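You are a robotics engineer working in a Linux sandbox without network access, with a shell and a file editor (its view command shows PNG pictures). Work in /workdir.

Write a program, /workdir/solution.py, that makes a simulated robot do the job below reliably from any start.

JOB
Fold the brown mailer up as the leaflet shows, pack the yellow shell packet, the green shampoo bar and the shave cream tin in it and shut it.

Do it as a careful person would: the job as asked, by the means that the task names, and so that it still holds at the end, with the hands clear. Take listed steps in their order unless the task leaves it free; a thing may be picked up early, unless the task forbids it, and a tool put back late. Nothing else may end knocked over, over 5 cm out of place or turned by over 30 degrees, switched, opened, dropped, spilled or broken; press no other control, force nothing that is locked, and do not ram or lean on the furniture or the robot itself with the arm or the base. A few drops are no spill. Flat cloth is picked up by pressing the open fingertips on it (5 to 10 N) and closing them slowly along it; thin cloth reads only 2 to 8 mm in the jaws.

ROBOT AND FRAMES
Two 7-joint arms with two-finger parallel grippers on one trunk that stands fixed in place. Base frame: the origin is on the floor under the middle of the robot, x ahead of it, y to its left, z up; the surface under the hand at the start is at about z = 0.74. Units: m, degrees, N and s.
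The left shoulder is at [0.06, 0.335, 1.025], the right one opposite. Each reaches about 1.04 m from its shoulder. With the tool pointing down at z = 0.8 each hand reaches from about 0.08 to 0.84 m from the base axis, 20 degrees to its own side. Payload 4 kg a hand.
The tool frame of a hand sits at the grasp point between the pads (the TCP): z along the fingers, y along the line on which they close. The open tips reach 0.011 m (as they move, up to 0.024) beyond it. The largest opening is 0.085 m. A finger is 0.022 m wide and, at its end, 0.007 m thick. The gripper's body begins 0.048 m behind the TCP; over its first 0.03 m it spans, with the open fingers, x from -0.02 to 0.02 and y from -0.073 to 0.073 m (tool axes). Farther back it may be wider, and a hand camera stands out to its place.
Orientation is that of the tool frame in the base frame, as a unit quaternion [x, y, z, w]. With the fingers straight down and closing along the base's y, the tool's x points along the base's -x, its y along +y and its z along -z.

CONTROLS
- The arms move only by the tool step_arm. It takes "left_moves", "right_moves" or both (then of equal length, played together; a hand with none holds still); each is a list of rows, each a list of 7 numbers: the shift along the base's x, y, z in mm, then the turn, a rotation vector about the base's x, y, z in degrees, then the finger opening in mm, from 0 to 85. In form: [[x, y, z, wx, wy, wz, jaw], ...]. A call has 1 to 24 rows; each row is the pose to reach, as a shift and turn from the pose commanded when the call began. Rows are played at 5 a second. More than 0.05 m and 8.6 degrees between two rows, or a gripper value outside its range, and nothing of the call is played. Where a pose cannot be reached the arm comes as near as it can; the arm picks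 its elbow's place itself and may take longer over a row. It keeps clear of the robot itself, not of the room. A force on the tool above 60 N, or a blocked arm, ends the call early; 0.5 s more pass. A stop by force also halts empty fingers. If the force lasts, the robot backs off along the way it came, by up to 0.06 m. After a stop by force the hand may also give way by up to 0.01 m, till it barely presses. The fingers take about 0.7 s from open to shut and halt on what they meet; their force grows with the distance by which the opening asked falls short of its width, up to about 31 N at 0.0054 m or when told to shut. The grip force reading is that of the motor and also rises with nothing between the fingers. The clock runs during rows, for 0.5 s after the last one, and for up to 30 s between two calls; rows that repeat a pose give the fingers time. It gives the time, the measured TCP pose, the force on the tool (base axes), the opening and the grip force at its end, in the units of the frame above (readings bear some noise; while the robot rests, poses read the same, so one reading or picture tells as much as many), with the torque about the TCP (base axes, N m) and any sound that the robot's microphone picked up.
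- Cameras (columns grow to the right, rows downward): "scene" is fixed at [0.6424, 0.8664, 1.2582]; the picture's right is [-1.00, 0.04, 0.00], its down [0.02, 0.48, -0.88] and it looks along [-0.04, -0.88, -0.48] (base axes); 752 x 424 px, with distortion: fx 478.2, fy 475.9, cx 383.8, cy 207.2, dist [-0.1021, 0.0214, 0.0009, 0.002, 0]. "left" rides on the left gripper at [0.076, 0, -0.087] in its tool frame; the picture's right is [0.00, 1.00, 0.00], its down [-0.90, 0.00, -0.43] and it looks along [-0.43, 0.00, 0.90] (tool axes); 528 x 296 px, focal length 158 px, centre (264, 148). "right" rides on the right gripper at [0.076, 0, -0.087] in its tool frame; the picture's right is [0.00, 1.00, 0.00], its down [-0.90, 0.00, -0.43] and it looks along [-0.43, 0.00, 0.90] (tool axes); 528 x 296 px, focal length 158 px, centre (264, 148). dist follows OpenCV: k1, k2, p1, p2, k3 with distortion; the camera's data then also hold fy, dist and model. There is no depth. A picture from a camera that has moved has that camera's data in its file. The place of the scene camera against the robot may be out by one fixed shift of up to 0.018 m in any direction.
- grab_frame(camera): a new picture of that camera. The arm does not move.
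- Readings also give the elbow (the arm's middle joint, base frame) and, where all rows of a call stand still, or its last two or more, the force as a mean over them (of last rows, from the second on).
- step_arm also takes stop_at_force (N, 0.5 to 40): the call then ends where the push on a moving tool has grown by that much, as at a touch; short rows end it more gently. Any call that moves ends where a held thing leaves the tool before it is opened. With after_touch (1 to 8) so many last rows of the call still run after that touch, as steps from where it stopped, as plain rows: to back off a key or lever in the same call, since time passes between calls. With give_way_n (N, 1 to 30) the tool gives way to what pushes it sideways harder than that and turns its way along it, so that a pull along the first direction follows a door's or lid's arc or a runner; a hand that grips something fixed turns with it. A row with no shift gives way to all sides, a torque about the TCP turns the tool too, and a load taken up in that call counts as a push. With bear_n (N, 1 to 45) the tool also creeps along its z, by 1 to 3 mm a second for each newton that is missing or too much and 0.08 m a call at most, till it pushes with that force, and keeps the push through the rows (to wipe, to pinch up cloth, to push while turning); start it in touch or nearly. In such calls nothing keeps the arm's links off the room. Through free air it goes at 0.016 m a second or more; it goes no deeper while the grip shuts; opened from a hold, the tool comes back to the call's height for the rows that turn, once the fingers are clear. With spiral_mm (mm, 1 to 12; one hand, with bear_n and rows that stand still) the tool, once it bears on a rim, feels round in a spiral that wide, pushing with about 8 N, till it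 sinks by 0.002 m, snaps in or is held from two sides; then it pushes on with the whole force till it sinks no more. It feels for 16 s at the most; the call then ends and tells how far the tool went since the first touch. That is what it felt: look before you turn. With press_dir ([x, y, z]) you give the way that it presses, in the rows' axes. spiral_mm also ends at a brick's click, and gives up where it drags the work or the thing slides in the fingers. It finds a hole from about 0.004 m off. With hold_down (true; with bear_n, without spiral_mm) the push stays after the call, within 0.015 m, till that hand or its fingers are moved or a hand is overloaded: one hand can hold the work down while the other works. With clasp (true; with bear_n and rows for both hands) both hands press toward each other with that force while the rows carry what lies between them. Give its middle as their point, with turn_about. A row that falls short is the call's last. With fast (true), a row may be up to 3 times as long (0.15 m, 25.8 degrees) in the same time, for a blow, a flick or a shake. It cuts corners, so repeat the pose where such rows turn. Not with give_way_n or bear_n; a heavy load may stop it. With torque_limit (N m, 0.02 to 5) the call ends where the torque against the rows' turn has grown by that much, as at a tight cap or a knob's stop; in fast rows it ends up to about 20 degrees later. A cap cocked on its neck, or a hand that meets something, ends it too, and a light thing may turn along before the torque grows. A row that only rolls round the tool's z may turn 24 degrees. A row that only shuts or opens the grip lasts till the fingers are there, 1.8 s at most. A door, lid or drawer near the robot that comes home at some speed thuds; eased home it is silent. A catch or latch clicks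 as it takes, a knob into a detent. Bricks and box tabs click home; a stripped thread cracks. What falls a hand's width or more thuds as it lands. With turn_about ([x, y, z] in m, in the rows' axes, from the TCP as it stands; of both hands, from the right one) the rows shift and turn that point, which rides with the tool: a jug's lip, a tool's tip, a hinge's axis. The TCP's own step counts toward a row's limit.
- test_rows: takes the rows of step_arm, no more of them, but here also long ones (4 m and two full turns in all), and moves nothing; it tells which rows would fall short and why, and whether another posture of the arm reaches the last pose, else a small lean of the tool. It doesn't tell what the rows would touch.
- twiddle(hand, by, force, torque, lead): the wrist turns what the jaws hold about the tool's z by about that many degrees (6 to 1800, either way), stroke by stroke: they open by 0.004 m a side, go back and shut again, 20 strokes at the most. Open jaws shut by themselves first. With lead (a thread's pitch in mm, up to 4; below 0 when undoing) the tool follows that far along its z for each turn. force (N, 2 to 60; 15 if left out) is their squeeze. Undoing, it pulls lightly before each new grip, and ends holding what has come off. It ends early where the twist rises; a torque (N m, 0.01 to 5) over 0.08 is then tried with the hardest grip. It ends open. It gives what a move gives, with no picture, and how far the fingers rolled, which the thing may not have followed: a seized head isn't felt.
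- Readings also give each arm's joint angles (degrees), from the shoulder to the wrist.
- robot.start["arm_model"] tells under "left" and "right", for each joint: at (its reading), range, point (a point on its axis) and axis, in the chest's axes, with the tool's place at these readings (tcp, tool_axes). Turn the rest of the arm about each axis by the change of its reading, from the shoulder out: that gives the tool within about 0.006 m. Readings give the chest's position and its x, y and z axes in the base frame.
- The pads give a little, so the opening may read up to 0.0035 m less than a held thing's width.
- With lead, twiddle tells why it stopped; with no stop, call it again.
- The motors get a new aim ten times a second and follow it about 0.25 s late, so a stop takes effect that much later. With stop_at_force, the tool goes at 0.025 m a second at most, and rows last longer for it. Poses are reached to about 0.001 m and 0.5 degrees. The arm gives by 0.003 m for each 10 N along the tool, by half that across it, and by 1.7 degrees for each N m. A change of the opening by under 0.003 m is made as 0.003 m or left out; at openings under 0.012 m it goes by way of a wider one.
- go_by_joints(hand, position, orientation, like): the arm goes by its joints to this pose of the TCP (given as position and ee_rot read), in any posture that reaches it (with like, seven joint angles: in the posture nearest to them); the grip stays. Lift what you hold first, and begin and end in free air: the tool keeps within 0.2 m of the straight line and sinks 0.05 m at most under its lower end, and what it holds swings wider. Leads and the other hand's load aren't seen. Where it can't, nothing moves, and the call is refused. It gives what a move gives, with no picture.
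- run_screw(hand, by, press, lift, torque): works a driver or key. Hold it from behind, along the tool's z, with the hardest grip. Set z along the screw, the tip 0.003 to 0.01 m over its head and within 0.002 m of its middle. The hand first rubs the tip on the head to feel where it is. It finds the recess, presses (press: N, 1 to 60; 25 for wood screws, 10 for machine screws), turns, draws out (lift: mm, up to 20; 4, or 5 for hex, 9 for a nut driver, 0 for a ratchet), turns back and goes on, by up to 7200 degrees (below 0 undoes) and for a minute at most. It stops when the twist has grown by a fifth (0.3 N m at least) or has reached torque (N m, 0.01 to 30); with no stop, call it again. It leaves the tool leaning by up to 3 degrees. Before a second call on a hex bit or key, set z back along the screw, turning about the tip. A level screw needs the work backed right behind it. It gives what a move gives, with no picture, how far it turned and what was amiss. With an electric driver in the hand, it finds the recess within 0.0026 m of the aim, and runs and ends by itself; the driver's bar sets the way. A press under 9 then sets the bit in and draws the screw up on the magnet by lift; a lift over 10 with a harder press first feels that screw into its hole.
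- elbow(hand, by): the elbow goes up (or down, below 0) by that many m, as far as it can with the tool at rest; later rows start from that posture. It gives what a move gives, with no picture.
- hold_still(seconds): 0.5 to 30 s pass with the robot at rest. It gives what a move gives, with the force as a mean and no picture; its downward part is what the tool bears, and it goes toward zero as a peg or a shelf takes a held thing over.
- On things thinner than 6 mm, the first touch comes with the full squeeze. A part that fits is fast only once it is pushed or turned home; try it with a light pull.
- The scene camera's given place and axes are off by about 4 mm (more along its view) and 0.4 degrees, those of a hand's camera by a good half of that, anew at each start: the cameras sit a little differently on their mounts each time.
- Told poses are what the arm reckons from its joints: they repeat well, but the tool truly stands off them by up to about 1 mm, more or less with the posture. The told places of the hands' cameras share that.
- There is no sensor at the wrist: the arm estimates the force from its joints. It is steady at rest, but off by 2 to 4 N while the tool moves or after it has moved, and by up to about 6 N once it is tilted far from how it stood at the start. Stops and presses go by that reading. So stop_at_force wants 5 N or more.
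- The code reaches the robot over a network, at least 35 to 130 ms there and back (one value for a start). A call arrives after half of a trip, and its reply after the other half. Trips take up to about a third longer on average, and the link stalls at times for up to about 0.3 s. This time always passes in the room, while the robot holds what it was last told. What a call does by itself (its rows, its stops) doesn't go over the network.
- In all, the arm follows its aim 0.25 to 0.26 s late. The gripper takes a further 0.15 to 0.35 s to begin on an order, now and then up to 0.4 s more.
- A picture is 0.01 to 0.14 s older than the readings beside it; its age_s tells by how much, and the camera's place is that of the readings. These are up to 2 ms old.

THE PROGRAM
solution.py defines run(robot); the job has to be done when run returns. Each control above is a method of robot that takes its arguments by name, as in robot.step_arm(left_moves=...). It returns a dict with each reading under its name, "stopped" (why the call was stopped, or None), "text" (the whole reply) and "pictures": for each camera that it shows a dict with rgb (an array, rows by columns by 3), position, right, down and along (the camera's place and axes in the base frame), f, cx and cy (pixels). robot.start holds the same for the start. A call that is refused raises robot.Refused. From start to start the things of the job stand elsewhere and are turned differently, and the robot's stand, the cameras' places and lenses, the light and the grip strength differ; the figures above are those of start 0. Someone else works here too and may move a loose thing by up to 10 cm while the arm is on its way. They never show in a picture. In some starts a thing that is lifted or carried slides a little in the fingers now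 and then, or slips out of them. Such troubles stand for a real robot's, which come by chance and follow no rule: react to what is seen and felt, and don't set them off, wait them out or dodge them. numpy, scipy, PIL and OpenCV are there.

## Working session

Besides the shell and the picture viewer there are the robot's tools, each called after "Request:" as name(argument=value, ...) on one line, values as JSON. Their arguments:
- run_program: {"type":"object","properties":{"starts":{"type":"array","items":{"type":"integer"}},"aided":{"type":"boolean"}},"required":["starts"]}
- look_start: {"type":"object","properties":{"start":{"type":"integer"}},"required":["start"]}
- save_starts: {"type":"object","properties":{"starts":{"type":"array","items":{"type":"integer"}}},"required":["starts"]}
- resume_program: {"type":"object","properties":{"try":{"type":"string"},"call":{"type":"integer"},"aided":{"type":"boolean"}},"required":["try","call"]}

Start 0 reads:
time_s: 0.0
left_position: [0.5175, 0.1658, 0.9866]
left_ee_rot: [-0.001, 1.0, 0.0, 0.0]
left_wrist_force: [0.0, 0.0, 0.0]
left_wrist_torque: [0.0, 0.0, 0.0]
left_gripper_width: 0.0851
left_finger_force: 0.1
left_joint angles: [-5.2, 32.9, -41.9, 81.5, 22.2, 74.0, 141.8]
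left_elbow: [0.2829, 0.3581, 1.3811]
right_position: [0.5454, -0.3089, 0.9874]
right_ee_rot: [-0.001, 1.0, -0.001, 0.001]
right_wrist_force: [0.0, 0.0, 0.0]
right_wrist_torque: [0.0, 0.0, 0.0]
right_gripper_width: 0.0851
right_finger_force: 0.1
right_joint angles: [-30.7, 39.6, -60.9, 81.2, 34.7, 79.1, 149.2]
right_elbow: [0.2829, -0.472, 1.3531]
chest position: [0.0, -0.0001, 1.0249]
chest axes: [[1.0, 0.0004, 0.0], [-0.0004, 1.0, 0.0], [0.0, 0.0, 1.0]]
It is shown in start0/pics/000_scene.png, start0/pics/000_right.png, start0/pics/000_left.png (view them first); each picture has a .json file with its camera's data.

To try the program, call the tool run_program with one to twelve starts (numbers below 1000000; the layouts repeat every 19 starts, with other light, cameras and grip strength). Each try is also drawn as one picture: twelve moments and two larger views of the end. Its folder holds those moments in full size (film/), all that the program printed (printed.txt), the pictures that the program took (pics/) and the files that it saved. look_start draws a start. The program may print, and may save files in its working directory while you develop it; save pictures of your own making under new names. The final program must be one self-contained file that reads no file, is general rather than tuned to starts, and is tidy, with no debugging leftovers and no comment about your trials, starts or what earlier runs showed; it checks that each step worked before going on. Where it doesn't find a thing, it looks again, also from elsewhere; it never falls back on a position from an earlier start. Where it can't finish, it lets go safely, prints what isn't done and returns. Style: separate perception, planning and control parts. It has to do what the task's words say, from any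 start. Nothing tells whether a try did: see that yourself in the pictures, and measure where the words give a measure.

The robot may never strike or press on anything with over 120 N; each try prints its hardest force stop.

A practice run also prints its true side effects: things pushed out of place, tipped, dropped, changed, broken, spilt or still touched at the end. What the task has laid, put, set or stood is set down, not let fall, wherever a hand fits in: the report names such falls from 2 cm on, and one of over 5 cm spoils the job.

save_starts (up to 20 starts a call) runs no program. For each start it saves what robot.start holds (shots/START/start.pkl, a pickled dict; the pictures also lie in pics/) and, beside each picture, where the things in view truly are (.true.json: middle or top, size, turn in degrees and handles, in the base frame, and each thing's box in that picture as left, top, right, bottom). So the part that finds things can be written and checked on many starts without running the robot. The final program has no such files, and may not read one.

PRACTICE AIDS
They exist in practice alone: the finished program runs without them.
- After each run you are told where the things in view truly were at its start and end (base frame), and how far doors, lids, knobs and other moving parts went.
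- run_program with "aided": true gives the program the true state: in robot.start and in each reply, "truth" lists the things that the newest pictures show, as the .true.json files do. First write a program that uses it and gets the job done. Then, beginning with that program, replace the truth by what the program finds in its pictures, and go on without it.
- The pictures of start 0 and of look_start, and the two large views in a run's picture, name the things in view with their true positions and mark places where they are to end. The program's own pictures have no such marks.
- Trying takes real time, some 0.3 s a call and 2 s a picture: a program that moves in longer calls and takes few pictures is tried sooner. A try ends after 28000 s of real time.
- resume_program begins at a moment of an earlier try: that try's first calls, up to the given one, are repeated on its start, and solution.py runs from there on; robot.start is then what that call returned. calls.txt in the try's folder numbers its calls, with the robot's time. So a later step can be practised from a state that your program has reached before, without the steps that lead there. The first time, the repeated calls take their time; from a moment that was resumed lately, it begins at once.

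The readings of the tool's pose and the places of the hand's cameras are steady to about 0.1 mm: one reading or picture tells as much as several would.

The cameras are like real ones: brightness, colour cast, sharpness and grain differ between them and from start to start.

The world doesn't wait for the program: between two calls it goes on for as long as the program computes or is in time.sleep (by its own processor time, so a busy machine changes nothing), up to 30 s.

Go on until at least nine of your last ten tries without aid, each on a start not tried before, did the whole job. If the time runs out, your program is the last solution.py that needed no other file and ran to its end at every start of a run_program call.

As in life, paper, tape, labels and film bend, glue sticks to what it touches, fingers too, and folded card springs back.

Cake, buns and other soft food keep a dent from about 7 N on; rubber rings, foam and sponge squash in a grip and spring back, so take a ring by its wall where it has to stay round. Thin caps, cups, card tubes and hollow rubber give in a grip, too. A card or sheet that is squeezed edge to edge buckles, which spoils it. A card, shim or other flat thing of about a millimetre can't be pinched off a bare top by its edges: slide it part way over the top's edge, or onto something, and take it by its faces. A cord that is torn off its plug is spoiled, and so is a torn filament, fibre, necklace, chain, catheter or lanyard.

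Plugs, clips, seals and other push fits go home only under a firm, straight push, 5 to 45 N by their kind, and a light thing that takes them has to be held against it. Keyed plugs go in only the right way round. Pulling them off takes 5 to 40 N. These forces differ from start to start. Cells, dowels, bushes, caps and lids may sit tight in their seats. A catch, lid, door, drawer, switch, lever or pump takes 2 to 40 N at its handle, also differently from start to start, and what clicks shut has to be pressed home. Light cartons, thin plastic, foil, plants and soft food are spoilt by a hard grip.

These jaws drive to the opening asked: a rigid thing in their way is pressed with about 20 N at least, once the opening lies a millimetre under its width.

```bash
cd /workdir; ls -laR . | head -50; cat start0/pics/*.json; nproc; free -g; python3 -c "import numpy, scipy, cv2, PIL; print(numpy.__version__, scipy.__version__, cv2.__version__, PIL.__version__)"; pip list 2>/dev/null
```

```text
.:
total 16
drwxr-xr-x  4 agent agent 4096 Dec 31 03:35 .
drwxr-xr-x 22 root  root  4096 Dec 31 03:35 ..
drwxr-xr-x  2 agent agent 4096 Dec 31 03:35 pics
drwxr-xr-x  3 agent agent 4096 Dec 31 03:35 start0

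./pics:
total 8
drwxr-xr-x 2 agent agent 4096 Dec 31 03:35 .
drwxr-xr-x 4 agent agent 4096 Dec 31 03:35 ..

./start0:
total 12
drwxr-xr-x 3 agent agent 4096 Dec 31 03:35 .
drwxr-xr-x 4 agent agent 4096 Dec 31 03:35 ..
drwxr-xr-x 2 agent agent 4096 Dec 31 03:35 pics

./start0/pics:
total 888
drwxr-xr-x 2 agent agent   4096 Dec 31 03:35 .
drwxr-xr-x 3 agent agent   4096 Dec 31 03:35 ..
-rw-r--r-- 1 agent agent    197 Jan  1  1970 000_left.json
-rw-r--r-- 1 agent agent 226173 Jan  1  1970 000_left.png
-rw-r--r-- 1 agent agent    197 Jan  1  1970 000_right.json
-rw-r--r-- 1 agent agent 237813 Jan  1  1970 000_right.png
-rw-r--r-- 1 agent agent    273 Jan  1  1970 000_scene.json
-rw-r--r-- 1 agent agent 415557 Jan  1  1970 000_scene.png
{"position": [0.4421, 0.1666, 1.0739], "right": [0.0009, 1.0, -0.0008], "down": [0.9025, -0.0005, 0.4307], "along": [0.4307, -0.0011, -0.9025], "f": 158.2, "cx": 264.0, "cy": 148.0, "age_s": 0.025}{"position": [0.4706, -0.3095, 1.0739], "right": [-0.0003, 1.0, -0.0024], "down": [0.9023, 0.0014, 0.4312], "along": [0.4312, -0.002, -0.9023], "f": 158.2, "cx": 264.0, "cy": 148.0, "age_s": 0.033}{"position": [0.6424, 0.8664, 1.2582], "right": [-0.999, 0.0438, 0.0], "down": [0.021, 0.4789, -0.8776], "along": [-0.0384, -0.8768, -0.4794], "f": 478.2, "cx": 383.8, "cy": 207.2, "fy": 475.9, "dist": [-0.1021, 0.0214, 0.0009, 0.002, 0], "model": "radial", "age_s": 0.017}2
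               total        used        free      shared  buff/cache   available
Mem:               3           0           3           0           0           3
Swap:              0           0           0
2.3.5 1.16.1 4.12.0 12.3.0
```

View /workdir/start0/pics/000_scene.png

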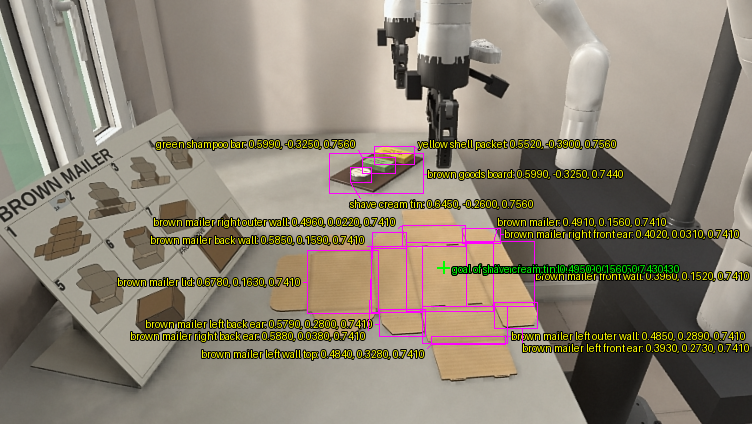

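View /workdir/start0/pics/000_left.png

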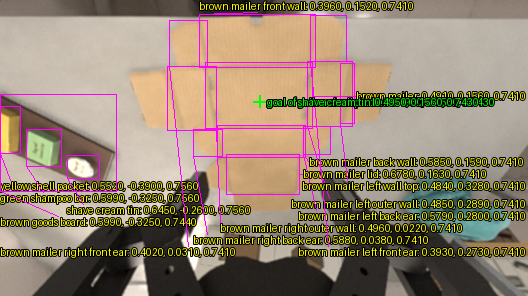

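View /workdir/start0/pics/000_right.png

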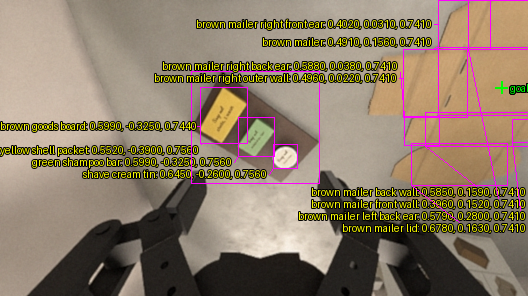

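Request:
save_starts(starts=[0,1,2,3,4,5,6,7,8,9,10,11,12,13,14,15,16,17,18])

```text
shots/0: start.pkl, pics/000_scene.true.json, pics/000_right.true.json, pics/000_left.true.json
shots/1: start.pkl, pics/000_scene.true.json, pics/000_right.true.json, pics/000_left.true.json
shots/2: start.pkl, pics/000_scene.true.json, pics/000_right.true.json, pics/000_left.true.json
shots/3: start.pkl, pics/000_scene.true.json, pics/000_right.true.json, pics/000_left.true.json
shots/4: start.pkl, pics/000_scene.true.json, pics/000_right.true.json, pics/000_left.true.json
shots/5: start.pkl, pics/000_scene.true.json, pics/000_right.true.json, pics/000_left.true.json
shots/6: start.pkl, pics/000_scene.true.json, pics/000_right.true.json, pics/000_left.true.json
shots/7: start.pkl, pics/000_scene.true.json, pics/000_right.true.json, pics/000_left.true.json
shots/8: start.pkl, pics/000_scene.true.json, pics/000_right.true.json, pics/000_left.true.json
shots/9: start.pkl, pics/000_scene.true.json, pics/000_right.true.json, pics/000_left.true.json
shots/10: start.pkl, pics/000_scene.true.json, pics/000_right.true.json, pics/000_left.true.json
shots/11: start.pkl, pics/000_scene.true.json, pics/000_right.true.json, pics/000_left.true.json
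shots/12: start.pkl, pics/000_scene.true.json, pics/000_right.true.json, pics/000_left.true.json
shots/13: start.pkl, pics/000_scene.true.json, pics/000_right.true.json, pics/000_left.true.json
shots/14: start.pkl, pics/000_scene.true.json, pics/000_right.true.json, pics/000_left.true.json
shots/15: start.pkl, pics/000_scene.true.json, pics/000_right.true.json, pics/000_left.true.json
shots/16: start.pkl, pics/000_scene.true.json, pics/000_right.true.json, pics/000_left.true.json
shots/17: start.pkl, pics/000_scene.true.json, pics/000_right.true.json, pics/000_left.true.json
shots/18: start.pkl, pics/000_scene.true.json, pics/000_right.true.json, pics/000_left.true.json
```

```bash
cd /workdir; ls -R shots/0; cat shots/0/pics/000_scene.true.json; echo; python3 -c "
import pickle
d=pickle.load(open('shots/0/start.pkl','rb'))
for k,v in d.items():
    if k=='pictures':
        for c,p in v.items(): print(c,{a:(b if a!='rgb' else b.shape) for a,b in p.items()})
    else: print(k,':',v)
"
```

```text
shots/0:
pics
start.pkl

shots/0/pics:
000_left.json
000_left.png
000_left.true.json
000_right.json
000_right.png
000_right.true.json
000_scene.json
000_scene.png
000_scene.true.json
{"time_s": 0.0, "things": [{"name": "brown mailer", "centre": [0.491, 0.156, 0.741], "size": [0.196, 0.118, 0.003], "yaw": -88.0, "tilt": 0, "foot_top_z": [0.74, 0.743], "box": [406, 242, 493, 311]}, {"name": "yellow shell packet", "centre": [0.552, -0.39, 0.756], "size": [0.1, 0.052, 0.017], "yaw": 145.0, "tilt": 0, "foot_top_z": [0.748, 0.765], "box": [374, 146, 414, 164]}, {"name": "brown mailer inside", "top": [0.495, 0.156, 0.743], "size": [0.152, 0.091], "yaw": -88.0}, {"name": "green shampoo bar", "centre": [0.599, -0.325, 0.756], "size": [0.075, 0.045, 0.016], "yaw": 145.0, "tilt": 0, "foot_top_z":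 [0.748, 0.764], "box": [362, 157, 395, 173]}, {"name": "shave cream tin", "centre": [0.645, -0.26, 0.756], "size": [0.054, 0.054, 0.016], "yaw": 145.0, "tilt": 0, "foot_top_z": [0.748, 0.764], "box": [350, 167, 371, 182]}, {"name": "brown goods board", "centre": [0.599, -0.325, 0.744], "size": [0.14, 0.25, 0.008], "yaw": 145.0, "tilt": 0, "foot_top_z": [0.74, 0.748], "box": [329, 153, 423, 193]}, {"name": "brown mailer back wall", "centre": [0.585, 0.159, 0.741], "moves": "turns", "axis": [0.04, -1.0, 0.0], "pivot": [0.549, 0.158, 0.741], "now": -0.0, "shut_open": [90.0, 0.0], "box": [371, 246, 422, 312]}, {"name": "brown mailer front wall", "centre": [0.396, 0.152, 0.741], "moves": "turns", "axis": [-0.04, 1.0, 0.0], "pivot": [0.432, 0.153, 0.741], "now": 0.0, "shut_open": [90.0, 0.0], "box": [466, 241, 534, 306]}, {"name": "brown mailer left outer wall", "centre": [0.485, 0.289, 0.741], "moves": "turns", "axis": [1.0, 0.04, 0.0], "pivot": [0.487, 0.254, 0.741], "now": -0.0, "shut_open": [90.0, 0.0], "box": [422, 306, 507, 343]}, {"name": "brown mailer left back ear", "centre": [0.579, 0.28, 0.741], "handles": [[0.574, 0.301, 0.741]], "moves": "turns", "axis": [1.0, 0.04, 0.0], "pivot": [0.582, 0.254, 0.741], "now": 0.0, "shut_open": [90.0, 0.0], "box": [379, 309, 425, 336]}, {"name": "brown mailer right outer wall", "centre": [0.496, 0.022, 0.741], "moves": "turns", "axis": [-1.0, -0.04, 0.0], "pivot": [0.494, 0.057, 0.741], "now": -0.0, "shut_open": [90.0, 0.0], "box": [402, 225, 465, 246]}, {"name": "brown mailer right back ear", "centre": [0.588, 0.038, 0.741], "handles": [[0.585, 0.017, 0.741]], "moves": "turns", "axis": [-1.0, -0.04, 0.0], "pivot": [0.589, 0.064, 0.741], "now": 0.0, "shut_open": [90.0, 0.0], "box": [372, 232, 406, 248]}, {"name": "brown mailer lid",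 "centre": [0.678, 0.163, 0.741], "moves": "turns", "axis": [0.04, -1.0, 0.0], "pivot": [0.62, 0.16, 0.741], "now": -0.0, "shut_open": [90.0, 0.0], "box": [307, 250, 378, 313]}, {"name": "brown mailer left front ear", "centre": [0.393, 0.273, 0.741], "handles": [[0.396, 0.294, 0.741]], "moves": "turns", "axis": [1.0, 0.04, 0.0], "pivot": [0.392, 0.247, 0.741], "now": -0.0, "shut_open": [90.0, 0.0], "box": [494, 302, 537, 328]}, {"name": "brown mailer left wall top", "centre": [0.484, 0.328, 0.741], "moves": "turns", "axis": [1.0, 0.04, 0.0], "pivot": [0.484, 0.325, 0.741], "now": 0.0, "shut_open": [90.0, 0.0], "box": [431, 336, 505, 344]}, {"name": "brown mailer right front ear", "centre": [0.402, 0.031, 0.741], "handles": [[0.407, 0.01, 0.741]], "moves": "turns", "axis": [-1.0, -0.04, 0.0], "pivot": [0.399, 0.057, 0.741], "now": -0.0, "shut_open": [90.0, 0.0], "box": [462, 228, 500, 243]}]}
stopped : None
text : time_s: 0.0
left_position: [0.5175, 0.1658, 0.9866]
left_ee_rot: [-0.001, 1.0, 0.0, 0.0]
left_wrist_force: [0.0, 0.0, 0.0]
left_wrist_torque: [0.0, 0.0, 0.0]
left_gripper_width: 0.0851
left_finger_force: 0.1
left_joint angles: [-5.2, 32.9, -41.9, 81.5, 22.2, 74.0, 141.8]
left_elbow: [0.2829, 0.3581, 1.3811]
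right_position: [0.5454, -0.3089, 0.9874]
right_ee_rot: [-0.001, 1.0, -0.001, 0.001]
right_wrist_force: [0.0, 0.0, 0.0]
right_wrist_torque: [0.0, 0.0, 0.0]
right_gripper_width: 0.0851
right_finger_force: 0.1
right_joint angles: [-30.7, 39.6, -60.9, 81.2, 34.7, 79.1, 149.2]
right_elbow: [0.2829, -0.472, 1.3531]
chest position: [0.0, -0.0001, 1.0249]
chest axes: [[1.0, 0.0004, 0.0], [-0.0004, 1.0, 0.0], [0.0, 0.0, 1.0]]
time_s : 0.0
left_position : [0.5175, 0.1658, 0.9866]
left_ee_rot : [-0.001, 1.0, 0.0, 0.0]
left_wrist_force : [0.0, 0.0, 0.0]
left_wrist_torque : [0.0, 0.0, 0.0]
left_gripper_width : 0.0851
left_finger_force : 0.1
left_joint angles : [-5.2, 32.9, -41.9, 81.5, 22.2, 74.0, 141.8]
left_elbow : [0.2829, 0.3581, 1.3811]
right_position : [0.5454, -0.3089, 0.9874]
right_ee_rot : [-0.001, 1.0, -0.001, 0.001]
right_wrist_force : [0.0, 0.0, 0.0]
right_wrist_torque : [0.0, 0.0, 0.0]
right_gripper_width : 0.0851
right_finger_force : 0.1
right_joint angles : [-30.7, 39.6, -60.9, 81.2, 34.7, 79.1, 149.2]
right_elbow : [0.2829, -0.472, 1.3531]
chest position : [0.0, -0.0001, 1.0249]
chest axes : [[1.0, 0.0004, 0.0], [-0.0004, 1.0, 0.0], [0.0, 0.0, 1.0]]
scene {'position': array([0.6424, 0.8664, 1.2582]), 'right': array([-0.999 ,  0.0438,  0.    ]), 'down': array([ 0.021 ,  0.4789, -0.8776]), 'along': array([-0.0384, -0.8768, -0.4794]), 'f': 478.2, 'cx': 383.8, 'cy': 207.2, 'fy': 475.9, 'dist': array([-0.1021,  0.0214,  0.0009,  0.002 ,  0.    ]), 'model': 'radial', 'age_s': 0.017, 'rgb': (424, 752, 3)}
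right {'position': array([ 0.4706, -0.3095,  1.0739]), 'right': array([-3.0e-04,  1.0e+00, -2.4e-03]), 'down': array([0.9023, 0.0014, 0.4312]), 'along': array([ 0.4312, -0.002 , -0.9023]), 'f': 158.2, 'cx': 264.0, 'cy': 148.0, 'age_s': 0.033, 'rgb': (296, 528, 3)}
left {'position': array([0.4421, 0.1666, 1.0739]), 'right': array([ 9.e-04,  1.e+00, -8.e-04]), 'down': array([ 9.025e-01, -5.000e-04,  4.307e-01]), 'along': array([ 0.4307, -0.0011, -0.9025]), 'f': 158.2, 'cx': 264.0, 'cy': 148.0, 'age_s': 0.025, 'rgb': (296, 528, 3)}
arm_model : {'left': {'at': [-5.24, 32.86, -41.87, 81.52, 22.15, 73.97, 141.81], 'range': [[-175.0, 175.0], [-126.0, 126.0], [-175.0, 175.0], [2.0, 145.0], [-175.0, 175.0], [-117.0, 117.0], [-175.0, 175.0]], 'point': [[0.06, 0.33, -0.1284], [0.0595, 0.3354, 0.0], [0.1726, 0.3521, 0.1767], [0.2831, 0.3575, 0.3557], [0.4376, 0.2287, 0.3006], [0.5176, 0.1657, 0.2714], [0.5176, 0.1656, 0.1039]], 'axis': [[0.0, 0.0, -1.0], [-0.0914, 0.9958, 0.0], [0.5403, 0.0496, 0.84], [0.4903, 0.7928, -0.3621], [0.7561, -0.5935, -0.2757], [0.6175, 0.7865, 0.0004], [0.0006, 0.0, -1.0]], 'slides': [False, False, False, False, False, False, False], 'tcp': [0.5177, 0.1656, -0.0381], 'tool_axes': [[-1.0, -0.0009, -0.0006], [-0.0009, 1.0, 0.0], [0.0006, 0.0, -1.0]]}, 'right': {'at': [-30.71, 39.58, -60.92, 81.24, 34.66, 79.12, 149.2], 'range': [[-175.0, 175.0], [-126.0, 126.0], [-175.0, 175.0], [2.0, 145.0], [-175.0, 175.0], [-117.0, 117.0], [-175.0, 175.0]], 'point': [[0.06, -0.33, -0.1284], [0.0573, -0.3346, 0.0], [0.1692, -0.4086, 0.1622], [0.2824, -0.4721, 0.3279], [0.4559, -0.3622, 0.2921], [0.5451, -0.3087, 0.2721], [0.5452, -0.3088, 0.1046]], 'axis': [[0.0, 0.0, 1.0], [0.5107, 0.8598, 0.0], [-0.5478, 0.3254, -0.7708], [-0.3309, 0.7619, 0.5568], [-0.8428, -0.504, 0.1887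], [-0.5136, 0.858, -0.002], [-0.0011, 0.0017, 1.0]], 'slides': [False, False, False, False, False, False, False], 'tcp': [0.5454, -0.3091, -0.0374], 'tool_axes': [[-1.0, -0.0017, -0.0011], [-0.0017, 1.0, -0.0017], [0.0011, -0.0017, -1.0]]}}
```

View /workdir/shots/0/pics/000_scene.png

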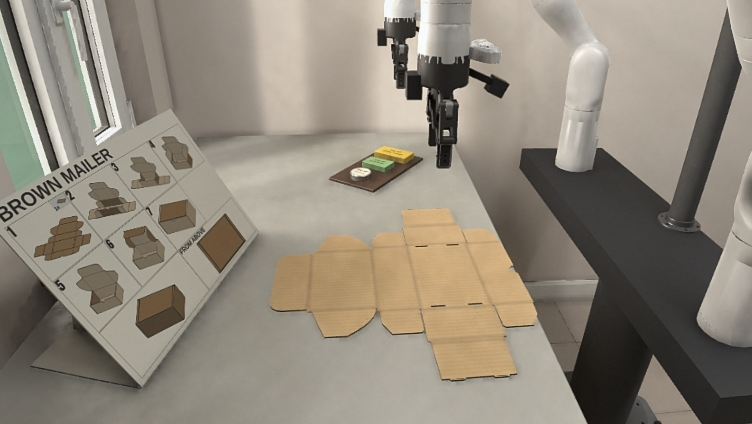

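```bash
cd /workdir; mkdir -p tmp; python3 -c "
import json,numpy as np
from PIL import Image
ims=[Image.open(f'shots/{i}/pics/000_scene.png') for i in range(19)]
for k in range(0,19,6):
    W=Image.new('RGB',(752*2,424*3))
    for j,im in enumerate(ims[k:k+6]): W.paste(im,((j%2)*752,(j//2)*424))
    W.save(f'tmp/m{k}.png')
for i in range(19):
    t=json.load(open(f'shots/{i}/pics/000_scene.true.json'))['things']
    print('---',i, json.load(open(f'shots/{i}/pics/000_scene.json'))['position'])
    for x in t:
        if 'moves' not in x: print('   ',x['name'],x.get('centre',x.get('top')),x['size'],x['yaw'])
"
```

```text
--- 0 [0.6424, 0.8664, 1.2582]
    brown mailer [0.491, 0.156, 0.741] [0.196, 0.118, 0.003] -88.0
    yellow shell packet [0.552, -0.39, 0.756] [0.1, 0.052, 0.017] 145.0
    brown mailer inside [0.495, 0.156, 0.743] [0.152, 0.091] -88.0
    green shampoo bar [0.599, -0.325, 0.756] [0.075, 0.045, 0.016] 145.0
    shave cream tin [0.645, -0.26, 0.756] [0.054, 0.054, 0.016] 145.0
    brown goods board [0.599, -0.325, 0.744] [0.14, 0.25, 0.008] 145.0
--- 1 [0.0559, 0.81, 1.1854]
    brown mailer [0.418, 0.198, 0.741] [0.196, 0.118, 0.003] -70.0
    yellow shell packet [0.439, -0.275, 0.756] [0.1, 0.052, 0.017] 100.0
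    brown mailer inside [0.422, 0.2, 0.743] [0.152, 0.091] -70.0
    green shampoo bar [0.518, -0.262, 0.756] [0.075, 0.045, 0.016] 100.0
    shave cream tin [0.597, -0.248, 0.756] [0.054, 0.054, 0.016] 100.0
    brown goods board [0.518, -0.262, 0.744] [0.14, 0.25, 0.008] 100.0
--- 2 [-0.0673, 0.9684, 1.1006]
    brown mailer [0.53, 0.045, 0.741] [0.196, 0.118, 0.003] -67.0
    yellow shell packet [0.595, -0.305, 0.756] [0.1, 0.052, 0.017] -64.0
    brown mailer inside [0.534, 0.047, 0.743] [0.152, 0.091] -67.0
    green shampoo bar [0.523, -0.339, 0.756] [0.075, 0.045, 0.016] -64.0
    shave cream tin [0.451, -0.374, 0.756] [0.054, 0.054, 0.016] -64.0
    brown goods board [0.523, -0.339, 0.744] [0.14, 0.25, 0.008] -64.0
--- 3 [-0.0202, 1.0992, 1.1325]
    brown mailer [0.435, 0.073, 0.741] [0.196, 0.118, 0.003] -133.0
    yellow shell packet [0.391, -0.268, 0.756] [0.1, 0.052, 0.017] 56.0
    brown mailer inside [0.438, 0.07, 0.743] [0.152, 0.091] -133.0
    green shampoo bar [0.458, -0.313, 0.756] [0.075, 0.045, 0.016] 56.0
    shave cream tin [0.524, -0.358, 0.756] [0.054, 0.054, 0.016] 56.0
    brown goods board [0.458, -0.313, 0.744] [0.14, 0.25, 0.008] 56.0
--- 4 [-0.0345, 0.834, 1.2121]
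    brown mailer [0.362, 0.245, 0.741] [0.196, 0.118, 0.003] -86.0
    yellow shell packet [0.342, -0.133, 0.756] [0.1, 0.052, 0.017] 13.0
    brown mailer inside [0.366, 0.245, 0.743] [0.152, 0.091] -86.0
    green shampoo bar [0.36, -0.211, 0.756] [0.075, 0.045, 0.016] 13.0
    shave cream tin [0.378, -0.289, 0.756] [0.054, 0.054, 0.016] 13.0
    brown goods board [0.36, -0.211, 0.744] [0.14, 0.25, 0.008] 13.0
--- 5 [0.2128, 0.8565, 1.1246]
    brown mailer [0.594, 0.189, 0.741] [0.196, 0.118, 0.003] -35.0
    yellow shell packet [0.634, -0.135, 0.756] [0.1, 0.052, 0.017] -7.0
    brown mailer inside [0.596, 0.192, 0.743] [0.152, 0.091] -35.0
    green shampoo bar [0.624, -0.215, 0.756] [0.075, 0.045, 0.016] -7.0
    shave cream tin [0.614, -0.294, 0.756] [0.054, 0.054, 0.016] -7.0
    brown goods board [0.624, -0.215, 0.744] [0.14, 0.25, 0.008] -7.0
--- 6 [0.595, 0.8772, 1.1426]
    brown mailer [0.436, 0.178, 0.741] [0.196, 0.118, 0.003] -111.0
    yellow shell packet [0.576, -0.319, 0.756] [0.1, 0.052, 0.017] 154.0
    brown mailer inside [0.439, 0.176, 0.743] [0.152, 0.091] -111.0
    green shampoo bar [0.611, -0.247, 0.756] [0.075, 0.045, 0.016] 154.0
    shave cream tin [0.646, -0.175, 0.756] [0.054, 0.054, 0.016] 154.0
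    brown goods board [0.611, -0.247, 0.744] [0.14, 0.25, 0.008] 154.0
--- 7 [0.288, 0.9164, 1.0915]
    brown mailer [0.562, 0.131, 0.741] [0.196, 0.118, 0.003] -18.0
    yellow shell packet [0.574, -0.14, 0.756] [0.1, 0.052, 0.017] 86.0
    brown mailer inside [0.563, 0.135, 0.743] [0.152, 0.091] -18.0
    green shampoo bar [0.654, -0.146, 0.756] [0.075, 0.045, 0.016] 86.0
    shave cream tin [0.734, -0.152, 0.756] [0.054, 0.054, 0.016] 86.0
    brown goods board [0.654, -0.146, 0.744] [0.14, 0.25, 0.008] 86.0
--- 8 [0.5782, 0.9479, 1.214]
    brown mailer [0.45, 0.199, 0.741] [0.196, 0.118, 0.003] -59.0
    yellow shell packet [0.509, -0.184, 0.756] [0.1, 0.052, 0.017] -105.0
    brown mailer inside [0.454, 0.201, 0.743] [0.152, 0.091] -59.0
    green shampoo bar [0.432, -0.163, 0.756] [0.075, 0.045, 0.016] -105.0
    shave cream tin [0.355, -0.142, 0.756] [0.054, 0.054, 0.016] -105.0
    brown goods board [0.432, -0.163, 0.744] [0.14, 0.25, 0.008] -105.0
--- 9 [0.1153, 0.9446, 1.2524]
    brown mailer [0.408, 0.309, 0.741] [0.196, 0.118, 0.003] -58.0
    yellow shell packet [0.352, -0.115, 0.756] [0.1, 0.052, 0.017] 77.0
    brown mailer inside [0.411, 0.311, 0.743] [0.152, 0.091] -58.0
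    green shampoo bar [0.43, -0.133, 0.756] [0.075, 0.045, 0.016] 77.0
    shave cream tin [0.508, -0.152, 0.756] [0.054, 0.054, 0.016] 77.0
    brown goods board [0.43, -0.133, 0.744] [0.14, 0.25, 0.008] 77.0
--- 10 [0.1351, 0.8761, 1.153]
    brown mailer [0.444, 0.263, 0.741] [0.196, 0.118, 0.003] -93.0
    yellow shell packet [0.555, -0.192, 0.756] [0.1, 0.052, 0.017] -152.0
    brown mailer inside [0.448, 0.262, 0.743] [0.152, 0.091] -93.0
    green shampoo bar [0.517, -0.121, 0.756] [0.075, 0.045, 0.016] -152.0
    shave cream tin [0.479, -0.051, 0.756] [0.054, 0.054, 0.016] -152.0
    brown goods board [0.517, -0.121, 0.744] [0.14, 0.25, 0.008] -152.0
--- 11 [0.2915, 0.8413, 1.2722]
    brown mailer [0.428, 0.175, 0.741] [0.196, 0.118, 0.003] -109.0
    yellow shell packet [0.557, -0.282, 0.756] [0.1, 0.052, 0.017] -144.0
    brown mailer inside [0.431, 0.173, 0.743] [0.152, 0.091] -109.0
    green shampoo bar [0.51, -0.218, 0.756] [0.075, 0.045, 0.016] -144.0
    shave cream tin [0.462, -0.154, 0.756] [0.054, 0.054, 0.016] -144.0
    brown goods board [0.51, -0.218, 0.744] [0.14, 0.25, 0.008] -144.0
--- 12 [0.035, 0.7403, 1.0617]
    brown mailer [0.478, 0.144, 0.741] [0.196, 0.118, 0.003] -90.0
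    yellow shell packet [0.511, -0.252, 0.756] [0.1, 0.052, 0.017] 84.0
    brown mailer inside [0.482, 0.144, 0.743] [0.152, 0.091] -90.0
    green shampoo bar [0.591, -0.26, 0.756] [0.075, 0.045, 0.016] 84.0
    shave cream tin [0.67, -0.268, 0.756] [0.054, 0.054, 0.016] 84.0
    brown goods board [0.591, -0.26, 0.744] [0.14, 0.25, 0.008] 84.0
--- 13 [0.183, 0.9303, 1.1023]
    brown mailer [0.409, 0.266, 0.741] [0.196, 0.118, 0.003] -100.0
    yellow shell packet [0.535, -0.149, 0.756] [0.1, 0.052, 0.017] 99.0
    brown mailer inside [0.413, 0.265, 0.743] [0.152, 0.091] -100.0
    green shampoo bar [0.614, -0.136, 0.756] [0.075, 0.045, 0.016] 99.0
    shave cream tin [0.693, -0.123, 0.756] [0.054, 0.054, 0.016] 99.0
    brown goods board [0.614, -0.136, 0.744] [0.14, 0.25, 0.008] 99.0
--- 14 [0.4328, 0.8404, 1.1721]
    brown mailer [0.471, 0.112, 0.741] [0.196, 0.118, 0.003] -68.0
    yellow shell packet [0.515, -0.335, 0.756] [0.1, 0.052, 0.017] 152.0
    brown mailer inside [0.474, 0.114, 0.743] [0.152, 0.091] -68.0
    green shampoo bar [0.552, -0.264, 0.756] [0.075, 0.045, 0.016] 152.0
    shave cream tin [0.589, -0.193, 0.756] [0.054, 0.054, 0.016] 152.0
--- 15 [0.0364, 0.9324, 1.0668]
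    brown mailer [0.456, 0.247, 0.741] [0.196, 0.118, 0.003] -69.0
    yellow shell packet [0.415, -0.226, 0.756] [0.1, 0.052, 0.017] 126.0
    brown mailer inside [0.46, 0.248, 0.743] [0.152, 0.091] -69.0
    green shampoo bar [0.48, -0.18, 0.756] [0.075, 0.045, 0.016] 126.0
    shave cream tin [0.545, -0.133, 0.756] [0.054, 0.054, 0.016] 126.0
    brown goods board [0.48, -0.18, 0.744] [0.14, 0.25, 0.008] 126.0
--- 16 [0.435, 0.7918, 1.2626]
    brown mailer [0.507, 0.048, 0.741] [0.196, 0.118, 0.003] -21.0
    yellow shell packet [0.495, -0.221, 0.756] [0.1, 0.052, 0.017] 23.0
    brown mailer inside [0.509, 0.052, 0.743] [0.152, 0.091] -21.0
    green shampoo bar [0.526, -0.295, 0.756] [0.075, 0.045, 0.016] 23.0
    shave cream tin [0.557, -0.369, 0.756] [0.054, 0.054, 0.016] 23.0
    brown goods board [0.526, -0.295, 0.744] [0.14, 0.25, 0.008] 23.0
--- 17 [0.2545, 0.975, 1.1421]
    brown mailer [0.447, 0.29, 0.741] [0.196, 0.118, 0.003] -80.0
    yellow shell packet [0.565, -0.08, 0.756] [0.1, 0.052, 0.017] -26.0
    brown mailer inside [0.451, 0.291, 0.743] [0.152, 0.091] -80.0
    green shampoo bar [0.53, -0.152, 0.756] [0.075, 0.045, 0.016] -26.0
    shave cream tin [0.495, -0.224, 0.756] [0.054, 0.054, 0.016] -26.0
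    brown goods board [0.53, -0.152, 0.744] [0.14, 0.25, 0.008] -26.0
--- 18 [0.2784, 0.9843, 1.064]
    brown mailer [0.442, 0.3, 0.741] [0.196, 0.118, 0.003] -103.0
    yellow shell packet [0.643, -0.082, 0.756] [0.1, 0.052, 0.017] -45.0
    brown mailer inside [0.446, 0.299, 0.743] [0.152, 0.091] -103.0
    green shampoo bar [0.587, -0.139, 0.756] [0.075, 0.045, 0.016] -45.0
    shave cream tin [0.53, -0.196, 0.756] [0.054, 0.054, 0.016] -45.0
    brown goods board [0.587, -0.139, 0.744] [0.14, 0.25, 0.008] -45.0
```

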